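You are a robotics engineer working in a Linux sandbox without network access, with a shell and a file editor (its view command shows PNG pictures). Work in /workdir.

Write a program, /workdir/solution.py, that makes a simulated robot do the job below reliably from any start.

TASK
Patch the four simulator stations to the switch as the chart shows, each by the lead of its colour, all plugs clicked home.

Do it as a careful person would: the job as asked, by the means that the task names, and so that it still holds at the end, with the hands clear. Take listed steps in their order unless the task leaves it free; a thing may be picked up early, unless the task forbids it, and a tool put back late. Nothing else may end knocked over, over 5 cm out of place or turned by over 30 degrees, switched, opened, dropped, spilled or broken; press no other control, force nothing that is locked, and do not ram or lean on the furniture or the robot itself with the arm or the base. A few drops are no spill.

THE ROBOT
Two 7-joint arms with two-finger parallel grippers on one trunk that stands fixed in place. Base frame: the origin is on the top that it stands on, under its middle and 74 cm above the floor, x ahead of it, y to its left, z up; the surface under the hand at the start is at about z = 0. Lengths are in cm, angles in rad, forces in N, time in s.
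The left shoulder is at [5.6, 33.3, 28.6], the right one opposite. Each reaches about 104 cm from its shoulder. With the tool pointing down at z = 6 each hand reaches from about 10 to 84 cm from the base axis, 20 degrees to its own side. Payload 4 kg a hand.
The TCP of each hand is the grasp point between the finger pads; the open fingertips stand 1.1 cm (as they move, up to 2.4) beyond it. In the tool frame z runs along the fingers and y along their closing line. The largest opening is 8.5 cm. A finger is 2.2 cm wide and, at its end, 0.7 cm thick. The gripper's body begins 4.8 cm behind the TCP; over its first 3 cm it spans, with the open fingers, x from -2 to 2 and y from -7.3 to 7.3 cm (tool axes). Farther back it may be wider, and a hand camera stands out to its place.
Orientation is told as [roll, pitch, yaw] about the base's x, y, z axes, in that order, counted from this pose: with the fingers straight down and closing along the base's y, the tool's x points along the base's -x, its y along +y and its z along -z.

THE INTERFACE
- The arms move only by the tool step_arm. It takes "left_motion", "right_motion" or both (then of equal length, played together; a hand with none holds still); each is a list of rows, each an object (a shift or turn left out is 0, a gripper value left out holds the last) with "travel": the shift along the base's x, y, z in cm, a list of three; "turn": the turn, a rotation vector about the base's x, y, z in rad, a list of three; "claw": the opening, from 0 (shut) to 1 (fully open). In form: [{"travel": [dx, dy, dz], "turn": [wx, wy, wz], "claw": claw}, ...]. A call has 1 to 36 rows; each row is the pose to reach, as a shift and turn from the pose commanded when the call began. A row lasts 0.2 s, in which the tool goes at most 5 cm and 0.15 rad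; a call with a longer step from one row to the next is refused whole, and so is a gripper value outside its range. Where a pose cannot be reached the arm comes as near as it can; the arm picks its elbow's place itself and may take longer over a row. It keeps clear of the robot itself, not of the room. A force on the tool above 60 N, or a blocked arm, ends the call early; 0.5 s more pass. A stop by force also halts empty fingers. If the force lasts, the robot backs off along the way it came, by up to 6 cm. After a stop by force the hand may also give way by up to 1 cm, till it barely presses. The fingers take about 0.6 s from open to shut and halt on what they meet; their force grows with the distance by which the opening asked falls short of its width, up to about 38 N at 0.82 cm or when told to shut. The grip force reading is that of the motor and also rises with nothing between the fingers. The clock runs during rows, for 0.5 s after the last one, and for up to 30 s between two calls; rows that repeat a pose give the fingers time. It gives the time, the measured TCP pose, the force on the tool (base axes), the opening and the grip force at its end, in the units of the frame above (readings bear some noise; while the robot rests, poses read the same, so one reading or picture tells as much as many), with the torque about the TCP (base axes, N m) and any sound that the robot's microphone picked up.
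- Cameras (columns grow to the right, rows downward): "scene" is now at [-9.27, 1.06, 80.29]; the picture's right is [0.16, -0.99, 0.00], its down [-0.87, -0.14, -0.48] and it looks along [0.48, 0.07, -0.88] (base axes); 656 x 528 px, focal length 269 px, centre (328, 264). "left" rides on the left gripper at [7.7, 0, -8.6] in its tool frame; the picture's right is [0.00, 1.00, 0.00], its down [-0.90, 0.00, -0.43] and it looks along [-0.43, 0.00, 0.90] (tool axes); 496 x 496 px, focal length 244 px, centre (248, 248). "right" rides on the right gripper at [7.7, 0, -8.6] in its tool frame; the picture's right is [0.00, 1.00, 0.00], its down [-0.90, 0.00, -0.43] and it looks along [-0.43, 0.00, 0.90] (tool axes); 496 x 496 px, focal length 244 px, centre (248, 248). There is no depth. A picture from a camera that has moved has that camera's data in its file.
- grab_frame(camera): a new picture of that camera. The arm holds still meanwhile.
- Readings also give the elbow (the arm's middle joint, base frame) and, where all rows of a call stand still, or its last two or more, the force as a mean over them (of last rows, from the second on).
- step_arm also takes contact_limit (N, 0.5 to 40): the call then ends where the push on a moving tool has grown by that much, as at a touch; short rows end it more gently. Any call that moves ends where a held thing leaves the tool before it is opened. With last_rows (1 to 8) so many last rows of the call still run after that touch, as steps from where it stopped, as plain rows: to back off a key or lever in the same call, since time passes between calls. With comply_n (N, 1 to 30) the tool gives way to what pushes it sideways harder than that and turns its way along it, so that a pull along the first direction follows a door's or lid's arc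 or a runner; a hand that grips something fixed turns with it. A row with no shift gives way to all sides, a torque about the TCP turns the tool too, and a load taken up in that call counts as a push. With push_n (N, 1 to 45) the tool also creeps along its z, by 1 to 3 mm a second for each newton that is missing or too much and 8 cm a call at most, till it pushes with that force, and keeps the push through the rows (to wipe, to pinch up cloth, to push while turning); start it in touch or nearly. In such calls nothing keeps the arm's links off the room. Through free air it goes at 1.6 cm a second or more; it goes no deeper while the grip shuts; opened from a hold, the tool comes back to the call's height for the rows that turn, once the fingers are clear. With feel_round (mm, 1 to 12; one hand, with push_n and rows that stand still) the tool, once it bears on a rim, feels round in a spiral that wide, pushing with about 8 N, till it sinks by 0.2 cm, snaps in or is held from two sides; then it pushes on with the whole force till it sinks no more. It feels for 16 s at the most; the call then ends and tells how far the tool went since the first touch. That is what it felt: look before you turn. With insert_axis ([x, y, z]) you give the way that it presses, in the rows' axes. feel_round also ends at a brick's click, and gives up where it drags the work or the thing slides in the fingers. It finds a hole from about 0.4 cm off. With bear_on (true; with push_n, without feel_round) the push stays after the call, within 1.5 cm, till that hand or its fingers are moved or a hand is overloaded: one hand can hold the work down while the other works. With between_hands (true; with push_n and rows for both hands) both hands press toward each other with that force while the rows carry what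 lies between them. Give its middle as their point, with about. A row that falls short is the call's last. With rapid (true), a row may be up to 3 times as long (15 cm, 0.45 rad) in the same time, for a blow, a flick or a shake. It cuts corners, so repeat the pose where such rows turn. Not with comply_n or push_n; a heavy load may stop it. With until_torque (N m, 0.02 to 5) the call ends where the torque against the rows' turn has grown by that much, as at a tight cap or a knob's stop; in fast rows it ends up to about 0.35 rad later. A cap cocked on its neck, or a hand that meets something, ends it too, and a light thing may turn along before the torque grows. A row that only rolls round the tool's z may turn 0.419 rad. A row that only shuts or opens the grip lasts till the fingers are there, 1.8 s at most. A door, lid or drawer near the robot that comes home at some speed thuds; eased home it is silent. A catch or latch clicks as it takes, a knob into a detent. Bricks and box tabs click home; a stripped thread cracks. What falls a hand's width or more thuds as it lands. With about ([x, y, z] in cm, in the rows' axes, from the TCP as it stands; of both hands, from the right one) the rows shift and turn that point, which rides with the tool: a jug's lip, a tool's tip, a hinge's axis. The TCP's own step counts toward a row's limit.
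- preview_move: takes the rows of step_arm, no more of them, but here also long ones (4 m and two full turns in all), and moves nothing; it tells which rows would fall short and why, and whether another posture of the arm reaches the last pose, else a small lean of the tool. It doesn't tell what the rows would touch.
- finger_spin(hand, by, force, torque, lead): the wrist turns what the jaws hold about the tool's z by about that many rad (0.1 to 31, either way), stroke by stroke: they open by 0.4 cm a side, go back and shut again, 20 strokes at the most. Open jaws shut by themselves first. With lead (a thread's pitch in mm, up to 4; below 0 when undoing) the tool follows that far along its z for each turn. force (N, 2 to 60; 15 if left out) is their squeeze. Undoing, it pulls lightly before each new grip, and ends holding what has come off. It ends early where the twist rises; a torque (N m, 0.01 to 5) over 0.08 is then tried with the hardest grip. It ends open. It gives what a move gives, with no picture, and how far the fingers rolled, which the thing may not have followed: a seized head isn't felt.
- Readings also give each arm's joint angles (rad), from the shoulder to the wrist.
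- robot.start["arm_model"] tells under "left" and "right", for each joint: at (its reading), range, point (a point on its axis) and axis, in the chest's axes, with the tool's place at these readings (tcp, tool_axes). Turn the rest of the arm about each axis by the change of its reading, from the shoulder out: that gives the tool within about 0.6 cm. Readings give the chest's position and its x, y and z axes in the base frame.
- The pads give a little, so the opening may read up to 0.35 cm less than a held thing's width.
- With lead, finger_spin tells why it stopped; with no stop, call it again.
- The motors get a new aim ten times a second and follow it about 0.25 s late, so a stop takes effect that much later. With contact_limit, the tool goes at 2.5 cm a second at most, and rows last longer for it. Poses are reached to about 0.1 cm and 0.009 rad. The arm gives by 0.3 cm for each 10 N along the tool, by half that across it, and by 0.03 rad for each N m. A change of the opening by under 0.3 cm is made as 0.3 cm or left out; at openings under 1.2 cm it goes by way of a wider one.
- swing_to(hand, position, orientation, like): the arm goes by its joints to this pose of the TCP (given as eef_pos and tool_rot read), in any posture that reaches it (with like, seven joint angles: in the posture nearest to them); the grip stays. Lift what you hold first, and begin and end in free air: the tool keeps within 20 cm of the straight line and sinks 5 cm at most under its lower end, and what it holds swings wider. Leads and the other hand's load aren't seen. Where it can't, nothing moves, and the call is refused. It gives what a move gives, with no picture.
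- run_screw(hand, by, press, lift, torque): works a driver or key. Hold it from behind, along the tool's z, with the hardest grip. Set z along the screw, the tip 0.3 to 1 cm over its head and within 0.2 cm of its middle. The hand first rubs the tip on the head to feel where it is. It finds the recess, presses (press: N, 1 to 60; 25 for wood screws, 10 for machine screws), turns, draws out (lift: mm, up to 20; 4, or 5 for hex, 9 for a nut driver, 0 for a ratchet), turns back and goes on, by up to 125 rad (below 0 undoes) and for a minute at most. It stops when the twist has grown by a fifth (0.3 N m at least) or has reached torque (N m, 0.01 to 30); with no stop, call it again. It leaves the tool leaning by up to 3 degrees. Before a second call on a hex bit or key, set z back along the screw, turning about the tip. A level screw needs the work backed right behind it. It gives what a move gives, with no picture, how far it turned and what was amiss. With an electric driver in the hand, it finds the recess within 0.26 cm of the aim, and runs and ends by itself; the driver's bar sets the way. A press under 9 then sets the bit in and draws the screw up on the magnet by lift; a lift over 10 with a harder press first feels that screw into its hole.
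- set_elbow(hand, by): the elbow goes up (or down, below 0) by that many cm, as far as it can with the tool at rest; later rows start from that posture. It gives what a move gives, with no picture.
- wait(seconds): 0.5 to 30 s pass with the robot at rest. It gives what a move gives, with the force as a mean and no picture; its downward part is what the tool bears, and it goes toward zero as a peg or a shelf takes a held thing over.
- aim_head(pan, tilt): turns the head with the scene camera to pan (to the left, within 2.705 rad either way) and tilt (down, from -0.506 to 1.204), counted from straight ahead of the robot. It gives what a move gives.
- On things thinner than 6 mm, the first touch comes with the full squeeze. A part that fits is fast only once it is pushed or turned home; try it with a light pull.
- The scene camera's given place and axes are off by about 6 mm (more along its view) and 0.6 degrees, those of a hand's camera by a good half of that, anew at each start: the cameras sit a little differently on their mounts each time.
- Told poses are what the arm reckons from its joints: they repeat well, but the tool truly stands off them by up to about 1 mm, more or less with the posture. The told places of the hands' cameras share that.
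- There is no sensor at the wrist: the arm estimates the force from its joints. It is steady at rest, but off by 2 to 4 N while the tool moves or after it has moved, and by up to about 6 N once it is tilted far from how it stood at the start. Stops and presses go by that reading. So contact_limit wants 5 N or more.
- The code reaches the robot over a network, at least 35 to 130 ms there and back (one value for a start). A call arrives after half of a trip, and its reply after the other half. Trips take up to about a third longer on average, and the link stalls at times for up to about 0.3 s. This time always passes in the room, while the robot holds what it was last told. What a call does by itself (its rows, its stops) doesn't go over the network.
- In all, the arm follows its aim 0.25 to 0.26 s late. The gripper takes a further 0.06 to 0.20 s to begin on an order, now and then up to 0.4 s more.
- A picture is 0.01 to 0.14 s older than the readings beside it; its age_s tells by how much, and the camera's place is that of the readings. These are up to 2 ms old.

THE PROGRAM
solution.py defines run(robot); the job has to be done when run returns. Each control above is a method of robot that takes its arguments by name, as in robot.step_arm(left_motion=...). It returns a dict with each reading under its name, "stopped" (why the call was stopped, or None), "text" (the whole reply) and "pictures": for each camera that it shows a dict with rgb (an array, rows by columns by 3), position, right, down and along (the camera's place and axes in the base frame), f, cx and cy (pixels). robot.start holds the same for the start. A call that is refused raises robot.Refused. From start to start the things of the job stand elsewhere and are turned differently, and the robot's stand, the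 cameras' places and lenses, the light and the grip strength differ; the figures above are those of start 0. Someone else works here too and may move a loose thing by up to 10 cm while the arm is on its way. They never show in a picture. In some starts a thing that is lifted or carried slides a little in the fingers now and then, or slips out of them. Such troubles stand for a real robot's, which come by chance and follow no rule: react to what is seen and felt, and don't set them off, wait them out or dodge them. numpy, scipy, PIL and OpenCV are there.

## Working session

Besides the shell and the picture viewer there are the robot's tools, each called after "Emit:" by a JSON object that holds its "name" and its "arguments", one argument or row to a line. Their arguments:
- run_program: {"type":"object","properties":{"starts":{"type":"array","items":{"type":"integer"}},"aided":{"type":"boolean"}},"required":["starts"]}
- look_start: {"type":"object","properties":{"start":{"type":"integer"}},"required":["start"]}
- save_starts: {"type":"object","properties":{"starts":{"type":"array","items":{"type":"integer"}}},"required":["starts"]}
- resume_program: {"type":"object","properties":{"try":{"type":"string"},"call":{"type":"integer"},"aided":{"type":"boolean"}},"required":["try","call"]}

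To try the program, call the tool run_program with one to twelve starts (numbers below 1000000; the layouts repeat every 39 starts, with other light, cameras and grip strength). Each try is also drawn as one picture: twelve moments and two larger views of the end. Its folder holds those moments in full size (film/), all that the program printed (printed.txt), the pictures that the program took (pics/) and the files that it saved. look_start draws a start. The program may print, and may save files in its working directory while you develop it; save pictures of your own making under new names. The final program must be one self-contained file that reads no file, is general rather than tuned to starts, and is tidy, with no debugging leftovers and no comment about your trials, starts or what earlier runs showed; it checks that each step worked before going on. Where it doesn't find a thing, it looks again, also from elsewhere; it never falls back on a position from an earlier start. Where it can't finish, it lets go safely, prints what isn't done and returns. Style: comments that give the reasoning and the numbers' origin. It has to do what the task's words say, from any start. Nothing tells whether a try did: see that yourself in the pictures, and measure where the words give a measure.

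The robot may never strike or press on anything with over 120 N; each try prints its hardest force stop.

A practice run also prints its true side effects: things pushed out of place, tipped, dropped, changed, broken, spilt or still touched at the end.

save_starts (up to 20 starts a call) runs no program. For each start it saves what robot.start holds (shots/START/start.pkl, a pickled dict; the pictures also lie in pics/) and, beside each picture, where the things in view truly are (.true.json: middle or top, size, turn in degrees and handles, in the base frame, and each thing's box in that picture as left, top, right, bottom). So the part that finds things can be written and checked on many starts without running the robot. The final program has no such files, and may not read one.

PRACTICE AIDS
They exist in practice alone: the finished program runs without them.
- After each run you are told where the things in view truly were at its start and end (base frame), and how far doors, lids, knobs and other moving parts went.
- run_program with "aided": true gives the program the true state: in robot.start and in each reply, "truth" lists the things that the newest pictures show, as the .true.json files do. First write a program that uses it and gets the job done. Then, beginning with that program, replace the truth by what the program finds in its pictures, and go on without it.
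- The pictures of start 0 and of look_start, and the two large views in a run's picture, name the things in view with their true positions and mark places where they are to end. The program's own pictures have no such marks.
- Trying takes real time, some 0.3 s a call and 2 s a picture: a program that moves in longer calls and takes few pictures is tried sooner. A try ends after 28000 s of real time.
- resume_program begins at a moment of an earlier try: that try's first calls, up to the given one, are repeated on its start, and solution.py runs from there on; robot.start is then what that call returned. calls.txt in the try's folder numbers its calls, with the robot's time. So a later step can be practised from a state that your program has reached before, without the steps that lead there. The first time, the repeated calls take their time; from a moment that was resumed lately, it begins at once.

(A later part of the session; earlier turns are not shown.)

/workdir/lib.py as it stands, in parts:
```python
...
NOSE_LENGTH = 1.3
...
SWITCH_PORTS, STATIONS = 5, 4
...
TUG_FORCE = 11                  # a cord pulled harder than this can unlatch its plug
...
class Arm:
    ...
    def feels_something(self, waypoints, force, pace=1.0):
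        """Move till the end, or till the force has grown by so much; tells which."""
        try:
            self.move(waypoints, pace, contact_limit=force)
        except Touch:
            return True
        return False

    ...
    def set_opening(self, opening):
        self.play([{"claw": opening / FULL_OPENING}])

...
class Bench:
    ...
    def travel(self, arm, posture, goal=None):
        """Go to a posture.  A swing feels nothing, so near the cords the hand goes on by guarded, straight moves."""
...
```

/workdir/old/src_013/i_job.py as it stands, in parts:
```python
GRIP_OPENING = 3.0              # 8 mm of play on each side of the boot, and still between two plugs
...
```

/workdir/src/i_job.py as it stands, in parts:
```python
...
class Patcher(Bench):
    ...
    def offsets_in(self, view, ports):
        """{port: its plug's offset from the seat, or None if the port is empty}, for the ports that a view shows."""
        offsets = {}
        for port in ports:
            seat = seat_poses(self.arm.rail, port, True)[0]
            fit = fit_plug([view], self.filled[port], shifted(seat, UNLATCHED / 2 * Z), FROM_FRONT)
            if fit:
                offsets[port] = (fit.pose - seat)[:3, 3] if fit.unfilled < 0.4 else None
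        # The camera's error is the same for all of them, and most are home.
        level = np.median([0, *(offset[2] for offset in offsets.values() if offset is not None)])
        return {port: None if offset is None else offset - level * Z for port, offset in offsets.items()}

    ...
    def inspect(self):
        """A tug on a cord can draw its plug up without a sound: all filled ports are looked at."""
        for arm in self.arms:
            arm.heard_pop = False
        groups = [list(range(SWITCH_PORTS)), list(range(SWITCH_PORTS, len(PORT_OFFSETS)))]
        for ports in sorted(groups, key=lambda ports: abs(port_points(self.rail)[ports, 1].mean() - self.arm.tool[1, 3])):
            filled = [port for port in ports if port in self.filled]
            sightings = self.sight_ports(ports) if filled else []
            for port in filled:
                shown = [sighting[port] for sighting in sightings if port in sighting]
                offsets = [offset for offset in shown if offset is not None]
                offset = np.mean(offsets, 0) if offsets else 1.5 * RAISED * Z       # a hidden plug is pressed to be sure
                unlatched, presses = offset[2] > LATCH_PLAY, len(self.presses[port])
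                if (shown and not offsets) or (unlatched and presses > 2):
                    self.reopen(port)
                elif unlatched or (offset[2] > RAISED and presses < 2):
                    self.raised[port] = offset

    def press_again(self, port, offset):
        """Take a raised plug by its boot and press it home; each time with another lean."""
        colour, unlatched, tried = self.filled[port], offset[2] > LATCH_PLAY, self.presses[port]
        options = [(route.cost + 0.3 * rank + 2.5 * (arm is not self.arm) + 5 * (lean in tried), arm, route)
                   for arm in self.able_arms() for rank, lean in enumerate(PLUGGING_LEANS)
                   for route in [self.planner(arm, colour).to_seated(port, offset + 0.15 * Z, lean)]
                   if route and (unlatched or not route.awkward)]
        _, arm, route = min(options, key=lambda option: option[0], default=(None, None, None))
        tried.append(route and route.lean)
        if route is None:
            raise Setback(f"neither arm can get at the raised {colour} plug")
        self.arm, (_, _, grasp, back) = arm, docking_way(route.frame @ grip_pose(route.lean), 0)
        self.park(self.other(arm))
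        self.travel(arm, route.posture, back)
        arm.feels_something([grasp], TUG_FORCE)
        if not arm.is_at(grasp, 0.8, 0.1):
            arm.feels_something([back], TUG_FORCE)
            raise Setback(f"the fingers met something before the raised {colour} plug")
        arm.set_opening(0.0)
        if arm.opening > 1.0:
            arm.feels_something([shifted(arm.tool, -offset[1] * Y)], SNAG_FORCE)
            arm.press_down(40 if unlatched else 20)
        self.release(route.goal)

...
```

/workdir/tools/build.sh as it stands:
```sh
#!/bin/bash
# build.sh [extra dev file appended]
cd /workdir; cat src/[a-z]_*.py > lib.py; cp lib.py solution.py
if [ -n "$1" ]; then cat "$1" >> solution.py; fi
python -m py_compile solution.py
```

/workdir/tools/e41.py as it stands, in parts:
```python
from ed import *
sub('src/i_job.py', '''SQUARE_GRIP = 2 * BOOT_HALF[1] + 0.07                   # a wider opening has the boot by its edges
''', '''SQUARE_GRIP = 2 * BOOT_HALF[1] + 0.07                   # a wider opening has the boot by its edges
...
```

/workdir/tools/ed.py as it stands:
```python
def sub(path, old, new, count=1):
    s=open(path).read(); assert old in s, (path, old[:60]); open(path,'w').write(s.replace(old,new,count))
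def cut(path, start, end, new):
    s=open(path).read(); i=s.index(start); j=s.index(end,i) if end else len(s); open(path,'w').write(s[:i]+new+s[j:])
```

```bash
cd /workdir; cat > tools/e45.py <<'EOF'
from ed import *
p='src/i_job.py'
sub(p,'''                offsets[port] = (fit.pose - seat)[:3, 3] if fit.unfilled < 0.4 else None
''','''                offset = (fit.pose - seat)[:3, 3]
                offsets[port] = offset if fit.unfilled < 0.4 and offset[2] < NOSE_LENGTH - 0.3 else None
''')
sub(p,'''                if (shown and not offsets) or (unlatched and presses > 2):
''','''                if (shown and not offsets) or (unlatched and (len(offsets) < len(shown) or presses > 2)):
''')
sub(p,'''        self.travel(arm, route.posture, back)
        arm.feels_something([grasp], TUG_FORCE)
''','''        self.travel(arm, route.posture, back)
        if unlatched and port >= SWITCH_PORTS:      # the plug leans the way its cord pulls; the stations leave room for that
            arm.set_opening(GRIP_OPENING + 2.5 * abs(offset[1]))
        arm.feels_something([grasp], TUG_FORCE)
''')
EOF
PYTHONPATH=tools python tools/e45.py && tools/build.sh tools/dev_log.py && cp -r src old/src_044 && grep -n "def offsets_in" -A14 src/i_job.py
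```

```text
472:    def offsets_in(self, view, ports):
473-        """{port: its plug's offset from the seat, or None if the port is empty}, for the ports that a view shows."""
474-        offsets = {}
475-        for port in ports:
476-            seat = seat_poses(self.arm.rail, port, True)[0]
477-            fit = fit_plug([view], self.filled[port], shifted(seat, UNLATCHED / 2 * Z), FROM_FRONT)
478-            if fit:
479-                offset = (fit.pose - seat)[:3, 3]
480-                offsets[port] = offset if fit.unfilled < 0.4 and offset[2] < NOSE_LENGTH - 0.3 else None
481-        # The camera's error is the same for all of them, and most are home.
482-        level = np.median([0, *(offset[2] for offset in offsets.values() if offset is not None)])
483-        return {port: None if offset is None else offset - level * Z for port, offset in offsets.items()}
484-
485-    def sight_ports(self, ports):
486-        """What offsets_in gives for two views of neighbouring ports, as low as the arms can get them."""
```

Emit:
{"name": "run_program", "arguments": {
  "starts": [157,187,162,163,166,167,172,174,177,182,183,186]
}}

```text
start 157: the program ran to its end; ended at 1293 s after 569 calls; force stops 1, the hardest at 60 N; side effects: none; picture: runs/044_start157/film.png
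truly, at the start (base frame, cm): red patch lead middle [30.7, 37.8, 0.4]; red network plug middle [30.1, 24.8, 0.7], turned -173.0 degrees; red network plug middle [34.0, 23.9, 0.7], turned -171.0 degrees; yellow patch lead middle [31.5, 3.0, 0.3]; yellow network plug middle [29.5, 16.6, 0.7], turned -1.0 degrees; yellow network plug middle [33.8, 16.5, 0.7], turned -1.0 degrees; green patch lead middle [26.1, 44.9, 0.3]; green network plug middle [23.7, 31.4, 0.7], turned -180.0 degrees; green network plug middle [27.8, 31.5, 0.7], turned 174.0 degrees; purple patch lead middle [31.0, -12.6, 0.3]; purple network plug middle [23.8, -1.0, 0.7], turned 23.0 degrees; purple network plug middle [27.7, 0.6, 0.7], turned 24.0 degrees; patch chart middle [59.6, 17.9, 13.3], turned -90.0 degrees; orange cloth middle [34.7, -30.3, 1.9], its own corners [[27.6, -24.1, 2.8], [32.4, -30.0, 0.1], [30.6, -36.3, 0.1], [41.6, -23.2, 0.1]], 27% lying open
truly, at the end (base frame, cm): red patch lead middle [39.9, 24.4, 7.3]; red network plug middle [41.7, 13.8, 6.8], turned -89.0 degrees; red network plug middle [41.7, 27.8, 6.7], turned -91.0 degrees; yellow patch lead middle [38.8, 18.9, 8.3]; yellow network plug middle [41.7, 34.6, 6.8], turned 90.0 degrees; yellow network plug middle [41.7, 8.2, 6.8], turned 90.0 degrees; green patch lead middle [40.7, 15.4, 7.7]; green network plug middle [41.7, 21.0, 6.8], turned -89.0 degrees; green network plug middle [41.7, 2.6, 6.8], turned -91.0 degrees; purple patch lead middle [42.5, 14.3, 13.4]; purple network plug middle [41.7, 31.2, 6.8], turned 90.0 degrees; purple network plug middle [41.7, -3.0, 6.8], turned 90.0 degrees; teal caddy middle [33.3, -62.5, 1.4], turned -90.0 degrees; lens brush middle [29.9, -47.0, 4.8], turned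 -90.0 degrees; air duster can middle [23.3, -47.0, 5.0], turned -90.0 degrees; small spray bottle middle [36.6, -47.0, 5.0], turned -90.0 degrees
1293.1 #569 v137 END filled [0, 1, 2, 4, 5, 6, 7, 8] setbacks 4

start 187: the program ran to its end; ended at 1402 s after 609 calls; force stops 0; side effects: none; picture: runs/044_start187/film.png
truly, at the start (base frame, cm): red patch lead middle [31.3, 58.6, 0.3]; red network plug middle [30.9, 44.9, 0.7], turned -173.0 degrees; red network plug middle [35.1, 45.5, 0.7], turned -173.0 degrees; yellow patch lead middle [31.7, 15.9, 0.3]; yellow network plug middle [31.2, 29.6, 0.7], turned -6.0 degrees; yellow network plug middle [35.3, 29.1, 0.7], turned -7.0 degrees; green patch lead middle [14.7, 58.4, 0.3]; green network plug middle [18.7, 45.3, 0.7], turned -154.0 degrees; green network plug middle [22.5, 47.1, 0.7], turned -154.0 degrees; purple patch lead middle [20.1, 19.5, 0.3]; purple network plug middle [20.5, 33.2, 0.7], turned -11.0 degrees; purple network plug middle [24.7, 32.4, 0.7], turned -11.0 degrees; orange cloth middle [34.7, -5.3, 1.9], its own corners [[27.6, 0.9, 2.8], [32.4, -5.0, 0.1], [30.6, -11.3, 0.1], [41.6, 1.8, 0.1]], 27% lying open; small spray bottle middle [36.6, -22.0, 5.0], turned -90.0 degrees; swab tube middle [43.3, -22.0, 4.0], turned -90.0 degrees; lens brush middle [29.9, -22.0, 4.8], turned -90.0 degrees
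truly, at the end (base frame, cm): red patch lead middle [37.5, 50.5, 7.8]; red network plug middle [41.7, 38.8, 6.8], turned -91.0 degrees; red network plug middle [41.7, 52.8, 6.8], turned -90.0 degrees; yellow patch lead middle [45.8, 46.4, 14.1]; yellow network plug middle [41.7, 59.6, 6.8], turned 89.0 degrees; yellow network plug middle [41.7, 33.2, 6.8], turned 90.0 degrees; green patch lead middle [39.9, 34.4, 7.8]; green network plug middle [41.7, 27.6, 6.8], turned -90.0 degrees; green network plug middle [41.7, 46.0, 6.8], turned -90.0 degrees; purple patch lead middle [39.0, 38.8, 10.7]; purple network plug middle [41.7, 22.0, 6.8], turned -90.0 degrees; purple network plug middle [41.7, 56.2, 6.9], turned 90.0 degrees; yellow stop collar middle [44.1, -64.3, 0.5], turned -90.0 degrees; teal caddy middle [33.3, -37.5, 1.4], turned -90.0 degrees
1402.3 #609 v136 END filled [0, 1, 2, 4, 5, 6, 7, 8] setbacks 5

start 162: the program ran to its end; ended at 3003 s after 1322 calls; force stops 0; side effects: none; picture: runs/044_start162/film.png
truly, at the start (base frame, cm): red patch lead middle [27.0, 30.8, 0.4]; red network plug middle [25.6, 17.3, 0.7], turned 179.0 degrees; red network plug middle [29.4, 17.2, 0.7], turned -177.0 degrees; yellow patch lead middle [22.7, -13.8, 0.3]; yellow network plug middle [25.3, -0.4, 0.7], turned -20.0 degrees; yellow network plug middle [29.2, -1.8, 0.7], turned -20.0 degrees; green patch lead middle [22.4, 30.4, 0.3]; green network plug middle [15.3, 18.6, 0.7], turned 159.0 degrees; green network plug middle [19.1, 17.2, 0.7], turned 157.0 degrees; purple patch lead middle [17.4, -3.7, 0.3]; purple network plug middle [17.4, 10.0, 0.7], turned -9.0 degrees; purple network plug middle [21.5, 9.3, 0.7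], turned -9.0 degrees; patch chart middle [55.6, 10.4, 13.3], turned -89.0 degrees
truly, at the end (base frame, cm): red patch lead middle [34.8, 16.0, 7.1]; red network plug middle [36.7, 17.8, 6.8], turned 90.0 degrees; yellow patch lead middle [39.9, 11.8, 8.4]; yellow network plug middle [36.7, 24.6, 6.8], turned 90.0 degrees; yellow network plug middle [36.7, -1.7, 6.8], turned 91.0 degrees; green patch lead middle [33.1, 6.7, 5.8]; green network plug middle [36.7, -7.3, 6.8], turned 90.0 degrees; green network plug middle [36.7, 11.0, 6.8], turned 90.0 degrees; purple patch lead middle [31.3, 16.6, 2.3]; purple network plug middle [36.7, 21.4, 6.9], turned 90.0 degrees; purple network plug middle [17.2, 1.1, 0.7], turned 82.0 degrees; small spray bottle middle [31.6, -57.0, 5.0], turned -90.0 degrees; lens brush middle [24.9, -57.0, 4.8], turned -90.0 degrees; swab tube middle [38.3, -57.0, 4.0], turned -90.0 degrees; teal caddy middle [28.3, -72.5, 1.4], turned -90.0 degrees; air duster can middle [18.3, -57.0, 5.0], turned -90.0 degrees
3003.1 #1323 v317 END filled [0, 1, 2, 4, 5, 6, 7] setbacks 28

start 163: the program ran to its end; ended at 1045 s after 469 calls; force stops 0; side effects: none; picture: runs/044_start163/film.png
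truly, at the start (base frame, cm): red patch lead middle [28.2, 30.4, 0.3]; red network plug middle [24.7, 17.2, 0.7], turned 174.0 degrees; red network plug middle [28.9, 16.8, 0.7], turned 174.0 degrees; yellow patch lead middle [30.0, -17.6, 0.5]; yellow network plug middle [25.5, -4.6, 0.7], turned 10.0 degrees; yellow network plug middle [29.6, -3.9, 0.7], turned 13.0 degrees; green patch lead middle [16.7, 34.4, 0.2]; green network plug middle [16.4, 20.7, 0.7], turned -173.0 degrees; green network plug middle [20.5, 21.2, 0.7], turned -173.0 degrees; purple patch lead middle [27.5, -10.9, 0.3]; purple network plug middle [20.0, 0.5, 0.7], turned 22.0 degrees; purple network plug middle [23.8, 2.2, 0.7], turned 25.0 degrees; patch chart middle [57.1, 7.7, 13.3], turned -92.0 degrees
truly, at the end (base frame, cm): red patch lead middle [36.0, 17.2, 8.6]; red network plug middle [36.7, 3.8, 6.8], turned 90.0 degrees; red network plug middle [36.7, 17.8, 6.8], turned 91.0 degrees; yellow patch lead middle [39.8, 11.2, 15.1]; yellow network plug middle [36.7, 24.6, 6.8], turned 90.0 degrees; yellow network plug middle [36.7, -1.8, 6.8], turned 90.0 degrees; green patch lead middle [34.8, 6.1, 7.0]; green network plug middle [36.7, -7.4, 6.8], turned 90.0 degrees; green network plug middle [36.7, 11.0, 6.8], turned 90.0 degrees; purple patch lead middle [39.0, 4.2, 13.3]; purple network plug middle [36.8, -13.0, 6.8], turned 90.0 degrees; purple network plug middle [36.7, 21.2, 6.8], turned 90.0 degrees; small spray bottle middle [31.6, -57.0, 5.0], turned -90.0 degrees; lens brush middle [24.9, -57.0, 4.8], turned -90.0 degrees; swab tube middle [38.3, -57.0, 4.0], turned -90.0 degrees; teal caddy middle [28.4, -72.5, 1.4], turned -90.0 degrees
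1044.9 #469 v104 END filled [0, 1, 2, 4, 5, 6, 7, 8] setbacks 2

start 166: the program ran to its end; ended at 1237 s after 548 calls; force stops 0; side effects: none; picture: runs/044_start166/film.png
truly, at the start (base frame, cm): red patch lead middle [27.5, 21.6, 0.3]; red network plug middle [24.4, 8.3, 0.7], turned 176.0 degrees; red network plug middle [28.6, 8.0, 0.7], turned 176.0 degrees; yellow patch lead middle [28.5, -13.7, 0.3]; yellow network plug middle [24.4, -0.9, 0.7], turned 14.0 degrees; yellow network plug middle [28.5, 0.1, 0.7], turned 14.0 degrees; green patch lead middle [16.0, 21.7, 0.3]; green network plug middle [13.7, 8.2, 0.7], turned 179.0 degrees; green network plug middle [17.9, 8.2, 0.7], turned 179.0 degrees; purple patch lead middle [18.7, -19.8, 0.3]; purple network plug middle [14.9, -6.6, 0.7], turned 7.0 degrees; purple network plug middle [19.1, -6.1, 0.7], turned 7.0 degrees; patch chart middle [55.3, 8.4, 13.3], turned -89.0 degrees
truly, at the end (base frame, cm): red patch lead middle [35.0, 16.3, 7.6]; red network plug middle [36.7, 3.8, 6.8], turned 90.0 degrees; yellow patch lead middle [34.4, 9.7, 6.5]; yellow network plug middle [36.7, 24.6, 6.8], turned 90.0 degrees; yellow network plug middle [36.7, -1.8, 6.8], turned 90.0 degrees; green patch lead middle [33.8, 5.0, 7.2]; green network plug middle [36.7, 11.0, 6.8], turned 91.0 degrees; green network plug middle [36.7, -7.4, 6.8], turned -90.0 degrees; purple patch lead middle [36.1, 5.2, 9.7]; purple network plug middle [36.7, 21.2, 6.8], turned 89.0 degrees; purple network plug middle [36.7, -13.0, 6.8], turned -90.0 degrees; small spray bottle middle [31.6, -57.0, 5.0], turned -90.0 degrees; lens brush middle [24.9, -57.0, 4.8], turned -90.0 degrees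; swab tube middle [38.3, -57.0, 4.0], turned -90.0 degrees; teal caddy middle [28.3, -72.5, 1.4], turned -90.0 degrees; air duster can middle [18.3, -57.0, 5.0], turned -90.0 degrees
1237.4 #548 v126 END filled [0, 1, 2, 4, 5, 6, 7, 8] setbacks 5

start 167: the program ran to its end; ended at 1776 s after 781 calls; force stops 0; side effects: none; picture: runs/044_start167/film.png
truly, at the start (base frame, cm): red patch lead middle [28.7, 21.9, 0.3]; red network plug middle [25.4, 8.6, 0.7], turned 175.0 degrees; red network plug middle [29.6, 8.2, 0.7], turned 175.0 degrees; yellow patch lead middle [25.5, -14.3, 0.3]; yellow network plug middle [25.2, -0.3, 0.7], turned -20.0 degrees; yellow network plug middle [29.2, -1.8, 0.7], turned -20.0 degrees; green patch lead middle [16.0, 21.2, 0.3]; green network plug middle [13.1, 7.8, 0.7], turned 177.0 degrees; green network plug middle [17.3, 7.6, 0.7], turned 177.0 degrees; purple patch lead middle [20.8, -22.3, 0.3]; purple network plug middle [17.1, -9.1, 0.7], turned 7.0 degrees; purple network plug middle [21.3, -8.6, 0.7], turned 7.0 degrees; patch chart middle [56.1, 6.5, 13.3], turned -88.0 degrees
truly, at the end (base frame, cm): red patch lead middle [35.5, 13.7, 8.8]; red network plug middle [36.7, 17.8, 6.8], turned 90.0 degrees; red network plug middle [36.7, 3.8, 6.8], turned 91.0 degrees; yellow patch lead middle [40.5, 11.3, 13.1]; yellow network plug middle [36.7, 24.7, 6.8], turned 91.0 degrees; yellow network plug middle [36.7, -1.8, 6.8], turned 91.0 degrees; green patch lead middle [35.0, 6.9, 7.3]; green network plug middle [36.7, -7.4, 6.8], turned 90.0 degrees; green network plug middle [36.7, 11.0, 6.8], turned 91.0 degrees; purple patch lead middle [36.2, 4.0, 10.4]; purple network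 plug middle [36.7, -13.0, 6.7], turned 91.0 degrees; purple network plug middle [36.7, 21.2, 6.8], turned 90.0 degrees; small spray bottle middle [31.6, -57.0, 5.0], turned -90.0 degrees; lens brush middle [24.9, -57.0, 4.8], turned -90.0 degrees; swab tube middle [38.3, -57.0, 4.0], turned -90.0 degrees; teal caddy middle [28.4, -72.5, 1.4], turned -90.0 degrees
1775.8 #781 v176 END filled [0, 1, 2, 4, 5, 6, 7, 8] setbacks 10

start 172: the program ran to its end; ended at 2029 s after 842 calls; force stops 0; side effects: none; picture: runs/044_start172/film.png
truly, at the start (base frame, cm): red patch lead middle [26.6, 23.3, 0.3]; red network plug middle [25.6, 9.7, 0.7], turned -175.0 degrees; red network plug middle [29.8, 10.0, 0.7], turned -175.0 degrees; yellow patch lead middle [24.6, -19.6, 0.5]; yellow network plug middle [25.5, -5.9, 0.7], turned -15.0 degrees; yellow network plug middle [29.6, -7.0, 0.7], turned -10.0 degrees; green patch lead middle [18.9, 34.0, 0.3]; green network plug middle [16.3, 20.6, 0.7], turned 178.0 degrees; green network plug middle [20.5, 20.4, 0.7], turned 178.0 degrees; purple patch lead middle [24.9, -12.9, 0.3]; purple network plug middle [15.0, -3.4, 0.7], turned 37.0 degrees; purple network plug middle [18.3, -0.9, 0.7], turned 37.0 degrees; patch chart middle [55.8, 0.1, 13.3], turned -86.0 degrees; orange cloth middle [29.7, -40.3, 1.9], its own corners [[22.6, -34.1, 2.8], [27.4, -40.0, 0.1], [25.6, -46.3, 0.1], [36.6, -33.2, 0.1]], 27% lying open
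truly, at the end (base frame, cm): red patch lead middle [35.0, 16.1, 7.8]; red network plug middle [36.7, 3.8, 6.8], turned 89.0 degrees; red network plug middle [36.7, 17.8, 6.8], turned 90.0 degrees; yellow patch lead middle [40.6, 11.6, 10.2]; yellow network plug middle [36.7, 24.6, 6.8], turned 90.0 degrees; yellow network plug middle [36.7, -1.8, 6.8], turned 90.0 degrees; green patch lead middle [34.9, 4.0, 8.1]; purple patch lead middle [34.8, 3.7, 9.6]; purple network plug middle [36.7, -13.0, 6.8], turned -90.0 degrees; purple network plug middle [36.7, 21.2, 6.8], turned 90.0 degrees; small spray bottle middle [31.6, -57.0, 5.0], turned -90.0 degrees; lens brush middle [24.9, -57.0, 4.8], turned -90.0 degrees; swab tube middle [38.3, -57.0, 4.0], turned -90.0 degrees; teal caddy middle [28.3, -72.5, 1.4], turned -90.0 degrees; air duster can middle [18.3, -57.0, 5.0], turned -90.0 degrees; orange cloth middle [29.7, -40.3, 1.9], its own corners [[22.6, -34.1, 2.8], [27.4, -40.0, 0.1], [25.6, -46.3, 0.1], [36.6, -33.2, 0.1]], 27% lying open
2029.0 #842 v196 END filled [0, 1, 2, 4, 5, 6, 7, 8] setbacks 10

start 174: the program ran to its end; ended at 946 s after 457 calls; force stops 1, the hardest at 60 N; side effects: none; picture: runs/044_start174/film.png
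truly, at the start (base frame, cm): red patch lead middle [23.7, 29.5, 0.4]; red network plug middle [24.6, 15.8, 0.7], turned -170.0 degrees; red network plug middle [28.7, 16.7, 0.7], turned -163.0 degrees; yellow patch lead middle [28.4, -10.9, 0.3]; yellow network plug middle [25.6, 2.5, 0.7], turned 3.0 degrees; yellow network plug middle [29.8, 2.7, 0.7], turned 3.0 degrees; green patch lead middle [17.7, 28.2, 0.3]; green network plug middle [14.4, 15.0, 0.7], turned 174.0 degrees; green network plug middle [18.6, 14.6, 0.7], turned -180.0 degrees; purple patch lead middle [10.3, -7.6, 0.3]; purple network plug middle [14.8, 5.3, 0.7], turned -28.0 degrees; purple network plug middle [18.5, 3.3, 0.7], turned -28.0 degrees; patch chart middle [56.3, 2.0, 13.3], turned -88.0 degrees
truly, at the end (base frame, cm): red patch lead middle [36.2, 15.9, 9.7]; red network plug middle [36.7, 3.8, 6.8], turned 90.0 degrees; red network plug middle [36.7, 17.8, 6.8], turned 90.0 degrees; yellow patch lead middle [35.2, 8.2, 7.4]; yellow network plug middle [36.7, 24.6, 6.8], turned 89.0 degrees; green patch lead middle [34.3, 5.7, 6.8]; green network plug middle [36.7, -7.4, 6.8], turned 90.0 degrees; green network plug middle [36.7, 11.0, 6.8], turned 91.0 degrees; purple patch lead middle [35.3, 6.8, 8.9]; purple network plug middle [36.7, 21.2, 6.8], turned 90.0 degrees; purple network plug middle [36.7, -12.9, 6.8], turned 91.0 degrees; small spray bottle middle [31.6, -57.0, 5.0], turned -90.0 degrees; lens brush middle [24.9, -57.0, 4.8], turned -90.0 degrees; swab tube middle [38.3, -57.0, 4.0], turned -90.0 degrees; teal caddy middle [28.4, -72.5, 1.4], turned -90.0 degrees; air duster can middle [18.3, -57.0, 5.0], turned -90.0 degrees
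 946.3 #457 v99 END filled [0, 1, 2, 4, 5, 6, 7, 8] setbacks 1

start 177: the program ran to its end; ended at 1214 s after 552 calls; force stops 0; side effects: none; picture: runs/044_start177/film.png
truly, at the start (base frame, cm): red patch lead middle [25.2, 25.8, 0.7]; red network plug middle [25.8, 12.4, 0.7], turned -170.0 degrees; red network plug middle [29.9, 13.1, 0.7], turned -170.0 degrees; yellow patch lead middle [29.2, -14.8, 0.4]; yellow network plug middle [25.0, -2.2, 0.7], turned 9.0 degrees; yellow network plug middle [28.6, -0.7, 0.7], turned 10.0 degrees; green patch lead middle [26.4, 34.9, 0.2]; green network plug middle [19.4, 23.1, 0.7], turned 158.0 degrees; green network plug middle [23.3, 21.6, 0.7], turned 158.0 degrees; purple patch lead middle [23.0, -14.7, 0.4]; purple network plug middle [15.0, -3.4, 0.7], turned 27.0 degrees; purple network plug middle [19.0, -1.9, 0.7], turned 25.0 degrees; patch chart middle [57.6, 1.2, 13.3], turned -89.0 degrees; orange cloth middle [29.7, -40.3, 1.9], its own corners [[22.6, -34.1, 2.8], [27.4, -40.0, 0.1], [25.6, -46.3, 0.1], [36.6, -33.2, 0.1]], 27% lying open
truly, at the end (base frame, cm): red patch lead middle [36.6, 17.6, 9.2]; red network plug middle [36.7, 3.8, 6.8], turned 90.0 degrees; red network plug middle [36.7, 17.8, 6.8], turned 91.0 degrees; yellow patch lead middle [36.3, 10.1, 11.8]; yellow network plug middle [36.7, 24.6, 6.8], turned 90.0 degrees; yellow network plug middle [36.7, -1.8, 6.8], turned -90.0 degrees; green patch lead middle [39.7, 2.0, 17.5]; green network plug middle [36.7, -7.4, 6.8], turned 90.0 degrees; green network plug middle [36.7, 11.0, 6.8], turned 91.0 degrees; purple patch lead middle [36.2, 2.7, 9.7]; purple network plug middle [36.7,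 21.2, 6.8], turned 89.0 degrees; purple network plug middle [36.7, -13.0, 6.8], turned 89.0 degrees; small spray bottle middle [31.6, -57.0, 5.0], turned -90.0 degrees; lens brush middle [24.9, -57.0, 4.8], turned -90.0 degrees; swab tube middle [38.3, -57.0, 4.0], turned -90.0 degrees; teal caddy middle [28.3, -72.5, 1.4], turned -90.0 degrees
1213.8 #552 v112 END filled [0, 1, 2, 4, 5, 6, 7, 8] setbacks 3

start 182: the program ran to its end; ended at 1330 s after 609 calls; force stops 0; side effects: none; picture: runs/044_start182/film.png
truly, at the start (base frame, cm): red patch lead middle [31.8, 33.8, 0.3]; red network plug middle [31.2, 20.2, 0.7], turned -174.0 degrees; red network plug middle [35.3, 20.6, 0.7], turned -174.0 degrees; yellow patch lead middle [26.8, -1.0, 0.3]; yellow network plug middle [30.8, 12.0, 0.7], turned -26.0 degrees; yellow network plug middle [34.7, 10.3, 0.7], turned -26.0 degrees; green patch lead middle [23.0, 27.9, 0.3]; green network plug middle [20.3, 14.5, 0.7], turned 177.0 degrees; green network plug middle [24.5, 14.3, 0.7], turned 177.0 degrees; purple patch lead middle [18.6, -12.0, 0.4]; purple network plug middle [18.5, 1.6, 0.7], turned -8.0 degrees; purple network plug middle [22.6, 1.1, 0.7], turned -9.0 degrees; patch chart middle [60.0, 15.1, 13.3], turned -88.0 degrees; orange cloth middle [34.7, -35.3, 1.9], its own corners [[27.6, -29.1, 2.8], [32.4, -35.0, 0.1], [30.6, -41.3, 0.1], [41.6, -28.2, 0.1]], 27% lying open
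truly, at the end (base frame, cm): red patch lead middle [40.9, 18.0, 8.7]; red network plug middle [41.7, 22.8, 6.8], turned -90.0 degrees; red network plug middle [41.7, 8.8, 6.8], turned 90.0 degrees; yellow patch lead middle [43.5, 16.5, 15.6]; yellow network plug middle [41.7, 29.6, 6.8], turned 90.0 degrees; yellow network plug middle [41.7, 3.2, 6.8], turned 90.0 degrees; green patch lead middle [39.4, 10.5, 7.1]; green network plug middle [41.7, 16.0, 6.8], turned 90.0 degrees; green network plug middle [41.7, -2.4, 6.8], turned -90.0 degrees; purple patch lead middle [40.6, 9.1, 9.6]; purple network plug middle [41.7, 26.2, 6.8], turned 90.0 degrees; purple network plug middle [41.7, -8.0, 6.8], turned 90.0 degrees; teal caddy middle [33.4, -67.5, 1.4], turned -90.0 degrees; lens brush middle [29.9, -52.0, 4.8], turned -90.0 degrees; air duster can middle [23.3, -52.0, 5.0], turned -90.0 degrees; small spray bottle middle [36.6, -52.0, 5.0], turned -90.0 degrees
1330.1 #609 v147 END filled [0, 1, 2, 4, 5, 6, 7, 8] setbacks 5

start 183: the program ran to its end; ended at 1298 s after 593 calls; force stops 0; side effects: none; picture: runs/044_start183/film.png
truly, at the start (base frame, cm): red patch lead middle [28.6, 31.2, 0.3]; red network plug middle [26.6, 17.7, 0.7], turned -180.0 degrees; red network plug middle [30.8, 17.7, 0.7], turned -180.0 degrees; yellow patch lead middle [28.7, -11.8, 0.4]; yellow network plug middle [26.8, 1.2, 0.7], turned -3.0 degrees; yellow network plug middle [30.5, 2.2, 0.7], turned -1.0 degrees; green patch lead middle [16.5, 24.7, 0.3]; green network plug middle [15.8, 11.0, 0.7], turned -174.0 degrees; green network plug middle [19.9, 11.5, 0.7], turned -174.0 degrees; purple patch lead middle [22.1, -10.1,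 0.4]; purple network plug middle [14.5, 1.7, 0.7], turned 26.0 degrees; purple network plug middle [18.4, 2.6, 0.7], turned 28.0 degrees; patch chart middle [56.7, 1.3, 13.3], turned -90.0 degrees
truly, at the end (base frame, cm): red patch lead middle [35.7, 13.5, 7.9]; yellow patch lead middle [34.7, 8.8, 7.5]; yellow network plug middle [36.7, 24.6, 6.8], turned 90.0 degrees; green patch lead middle [35.0, 6.4, 8.2]; green network plug middle [36.7, -7.4, 6.8], turned 90.0 degrees; green network plug middle [36.7, 11.0, 6.8], turned 91.0 degrees; purple patch lead middle [35.3, 3.7, 11.1]; purple network plug middle [36.7, 21.2, 6.8], turned 89.0 degrees; purple network plug middle [36.7, -13.0, 6.8], turned 90.0 degrees; small spray bottle middle [31.6, -57.0, 5.0], turned -90.0 degrees; lens brush middle [24.9, -57.0, 4.8], turned -90.0 degrees; swab tube middle [38.3, -57.0, 4.0], turned -90.0 degrees; teal caddy middle [28.3, -72.5, 1.4], turned -90.0 degrees; air duster can middle [18.3, -57.0, 5.0], turned -90.0 degrees; orange cloth middle [29.7, -40.3, 1.9], its own corners [[22.6, -34.1, 2.8], [27.4, -40.0, 0.1], [25.6, -46.3, 0.1], [36.6, -33.2, 0.1]], 27% lying open; yellow stop collar middle [39.1, -99.3, 0.5], turned -90.0 degrees
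1297.5 #593 v150 END filled [0, 1, 2, 4, 5, 6, 7, 8] setbacks 11

start 186: the program ran to its end; ended at 1027 s after 461 calls; force stops 1, the hardest at 62 N; side effects: none; picture: runs/044_start186/film.png
truly, at the start (base frame, cm): red patch lead middle [27.7, 30.5, 0.3]; red network plug middle [24.2, 17.3, 0.7], turned 174.0 degrees; red network plug middle [28.3, 16.8, 0.7], turned 174.0 degrees; yellow patch lead middle [29.4, -12.5, 0.4]; yellow network plug middle [25.2, 0.8, 0.7], turned 10.0 degrees; yellow network plug middle [29.3, 1.0, 0.7], turned 7.0 degrees; green patch lead middle [19.2, 19.1, 0.3]; green network plug middle [25.2, 7.2, 0.7], turned -150.0 degrees; green network plug middle [28.8, 9.3, 0.7], turned -150.0 degrees; purple patch lead middle [22.1, -3.8, 0.3]; purple network plug middle [15.2, 8.1, 0.7], turned 21.0 degrees; purple network plug middle [19.2, 9.5, 0.7], turned 21.0 degrees; patch chart middle [56.9, 11.3, 13.3], turned -90.0 degrees
truly, at the end (base frame, cm): red patch lead middle [35.9, 17.1, 8.4]; red network plug middle [36.7, 3.8, 6.8], turned 89.0 degrees; red network plug middle [36.7, 17.8, 6.8], turned 90.0 degrees; yellow patch lead middle [40.6, 11.0, 14.4]; yellow network plug middle [36.7, 24.5, 6.8], turned 90.0 degrees; yellow network plug middle [36.7, -1.8, 6.8], turned 89.0 degrees; green patch lead middle [34.2, 1.0, 9.1]; green network plug middle [36.7, -7.4, 6.8], turned 90.0 degrees; green network plug middle [36.7, 11.0, 6.8], turned 90.0 degrees; purple patch lead middle [35.6, 3.5, 10.2]; purple network plug middle [36.7, -13.0, 6.8], turned 90.0 degrees; purple network plug middle [36.7, 21.2, 6.8], turned 89.0 degrees; small spray bottle middle [31.6, -57.0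, 5.0], turned -90.0 degrees; lens brush middle [24.9, -57.0, 4.8], turned -90.0 degrees; swab tube middle [38.3, -57.0, 4.0], turned -90.0 degrees; teal caddy middle [28.3, -72.5, 1.4], turned -90.0 degrees
1026.6 #461 v106 END filled [0, 1, 2, 4, 5, 6, 7, 8] setbacks 2
```

```bash
cd /workdir; python tools/att.py 044_start162 | cut -c1-200
```

```text
== 044_start162 [36.85, 11.0]
  71 v15 red (-7,18) h-86 p-0 r0 T? r-62 p2F w1.41 OK
 132 v23 red (-14,15) h-113 p-0 r90 T? r-62 p5R w1.31 CLASS
 185 v28 red (-13,15) h-116 p-0 r90 T? r-62 p5R w1.31 CLASS
 230 v33 red (-13,15) h-119 p-0 r90 T? l38 p5R | (-13,15) h-119 p-0 r90 T? r80 spot(-8,10)
 251 v35 red (-13,15) h-116 p-11 r90 T? l30 p5R | (-13,15) h-116 p-11 r90 T? l80/-0.13 spot(-8,10) w1.31 OK
 320 v43 yel (-8,-3) h70 p0 r-0 T? l38 p6F w1.41 est(0.5,0.7,1.0) sweep OK
 420 v52 yel (-5,-0) h-103 p-8 r-0 T? l70/0.40 p0L | (-5,-0) h-103 p-8 r-0 T? l80/0.40 spot(-12,-0) w1.47 ASKEW
 465 v57 yel (-5,-0) h-108 p-0 r0 T? l80/0.41 spot(-12,-0) w1.47 laid
 514 v61 yel (-11,-0) h-136 p-0 r90 T? l54 p0L w1.31 NOSNAP OK
 631 v69 gre (-20,15) h-153 p0 r0 T? r54 p4F
 653 v71 gre (-20,15) h-153 p-0 r0 T? r54 p4F w1.41 OK
 724 v79 gre (-22,19) h-164 p-0 r90 T? r38 p7R w1.41 >p7F OK
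 807 v87 pur (-19,9) h81 p0 r-0 T? r70 p1F w1.41 OK
 882 v95 pur (-10,12) h-121 p-0 r0 T? l46 p8F
 905 v98 pur (-10,12) h-121 p0 r0 T? l46 p8F w1.41 plug_in-touch
 955 v104 pur (-7,7,z1.2) h-113 p-16 r-0 T? l70 p8F w1.41 plug_in-touch
1014 v110 pur (-7,6) h-68 p0 r-0 T? r30 p8B | (-7,6) h-68 p0 r-0 T? l80 spot(-12,3) w1.41 laid
1067 v115 pur (-11,3) h-90 p-0 r-0 T? l54/-0.26 p8F w1.44 plug_in-touch
1122 v121 pur (-11,3) h-97 p-18 r0 T? l62 p8F w1.41 plug_in-touch
1262 v135 pur (-17,3) h162 p1 r143 T? l46/-0.41 p8F w1.31 CLASS back_away-short
1299 v140 pur (-17,3) h164 p1 r53 T? r46/-0.41 p8R
1332 v143 pur (-16,3) h163 p1 r55 T? r46/-0.41 p8R w1.31 plug_in-touch
1409 v149 pur (-16,3) h168 p1 r52 T? r54/-0.41 p8R | (-16,3) h168 p1 r52 T? r80/-0.41 spot(-15,10) w1.31 plug_in-touch
1547 v163 pur (-18,6) h165 p-1 r50 T? r38/-0.41 p8R w1.31 plug_in-touch
1611 v169 pur (-5,-3) h-111 p-6 r90 T? l70/0.41 p8F | (-5,-3) h-111 p-6 r90 T? r80/0.41 spot(-12,-4)
1642 v172 pur (-5,-3) h-116 p-0 r19 T? l80/0.41 spot(-12,-4) w1.41 laid
1693 v177 pur (-11,-4) h-142 p1 r21 T? l54/0.30 p8F w1.44 plug_in-touch
1751 v183 pur (-11,-4) h-145 p2 r27 T? l62/0.41 p8F w1.41 plug_in-touch
1808 v189 pur tug
1900 v200 pur (-13,-0) h-153 p2 r39 T? l54/0.41 p8F
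1928 v203 pur (-13,-0) h-153 p2 r31 T? l46/0.41 p8F w1.41 plug_in-touch
1991 v209 pur (-13,-1) h-151 p2 r27 T? l54/0.41 p8F w1.44 plug_in-touch
2104 v223 pur (-20,5) h163 p-2 r26 T? l62/0.41 p8F w1.41 plug_in-touch
2164 v229 pur (-20,5) h164 p-1 r27 T? l38/0.41 p8F w1.41 plug_in-touch
2227 v235 pur tug
2292 v243 pur (-19,4) h161 p-0 r0 T? l54 p8F w1.44 plug_in-touch
2352 v249 pur (-16,1,z1.4) h-77 p28 r30 T? l100/0.36 spot(-19,-4) w1.44 lay_down-touch
2400 v253 pur (-20,1) h-111 p0 r0 T? l46/-0.26 p8F w1.44 plug_in-touch
2455 v259 pur (-20,1) h-168 p-1 r127 T? r30/0.30 p8R | (-20,1) h-168 p-1 r127 T? l80/0.26 spot(-15,-7)
2484 v262 pur (-20,1) h-168 p-0 r127 T? r38/0.41 p8R w1.41 CLASS
2547 v267 pur (-20,1) h-168 p-1 r35 T? l-48/0.41 p8F
2569 v270 pur (-20,1) h-168 p-2 r37 T? l-48/0.41 p8F w1.41 plug_in-touch back_away-short
2699 v284 pur (-15,-2) h-166 p-0 r44 T? l54/0.41 p8F w1.44 plug_in-touch
2757 v290 pur (-17,-2) h-157 p-0 r-180 T? l46 p8F w1.41 plug_in-touch
2887 v304 pur (-21,2) h173 p0 r-180 T? l62 p8F w1.44 plug_in-touch
2939 v310 pur (-20,2) h170 p-0 r0 T? l38 p8F w1.41 plug_in-touch
```

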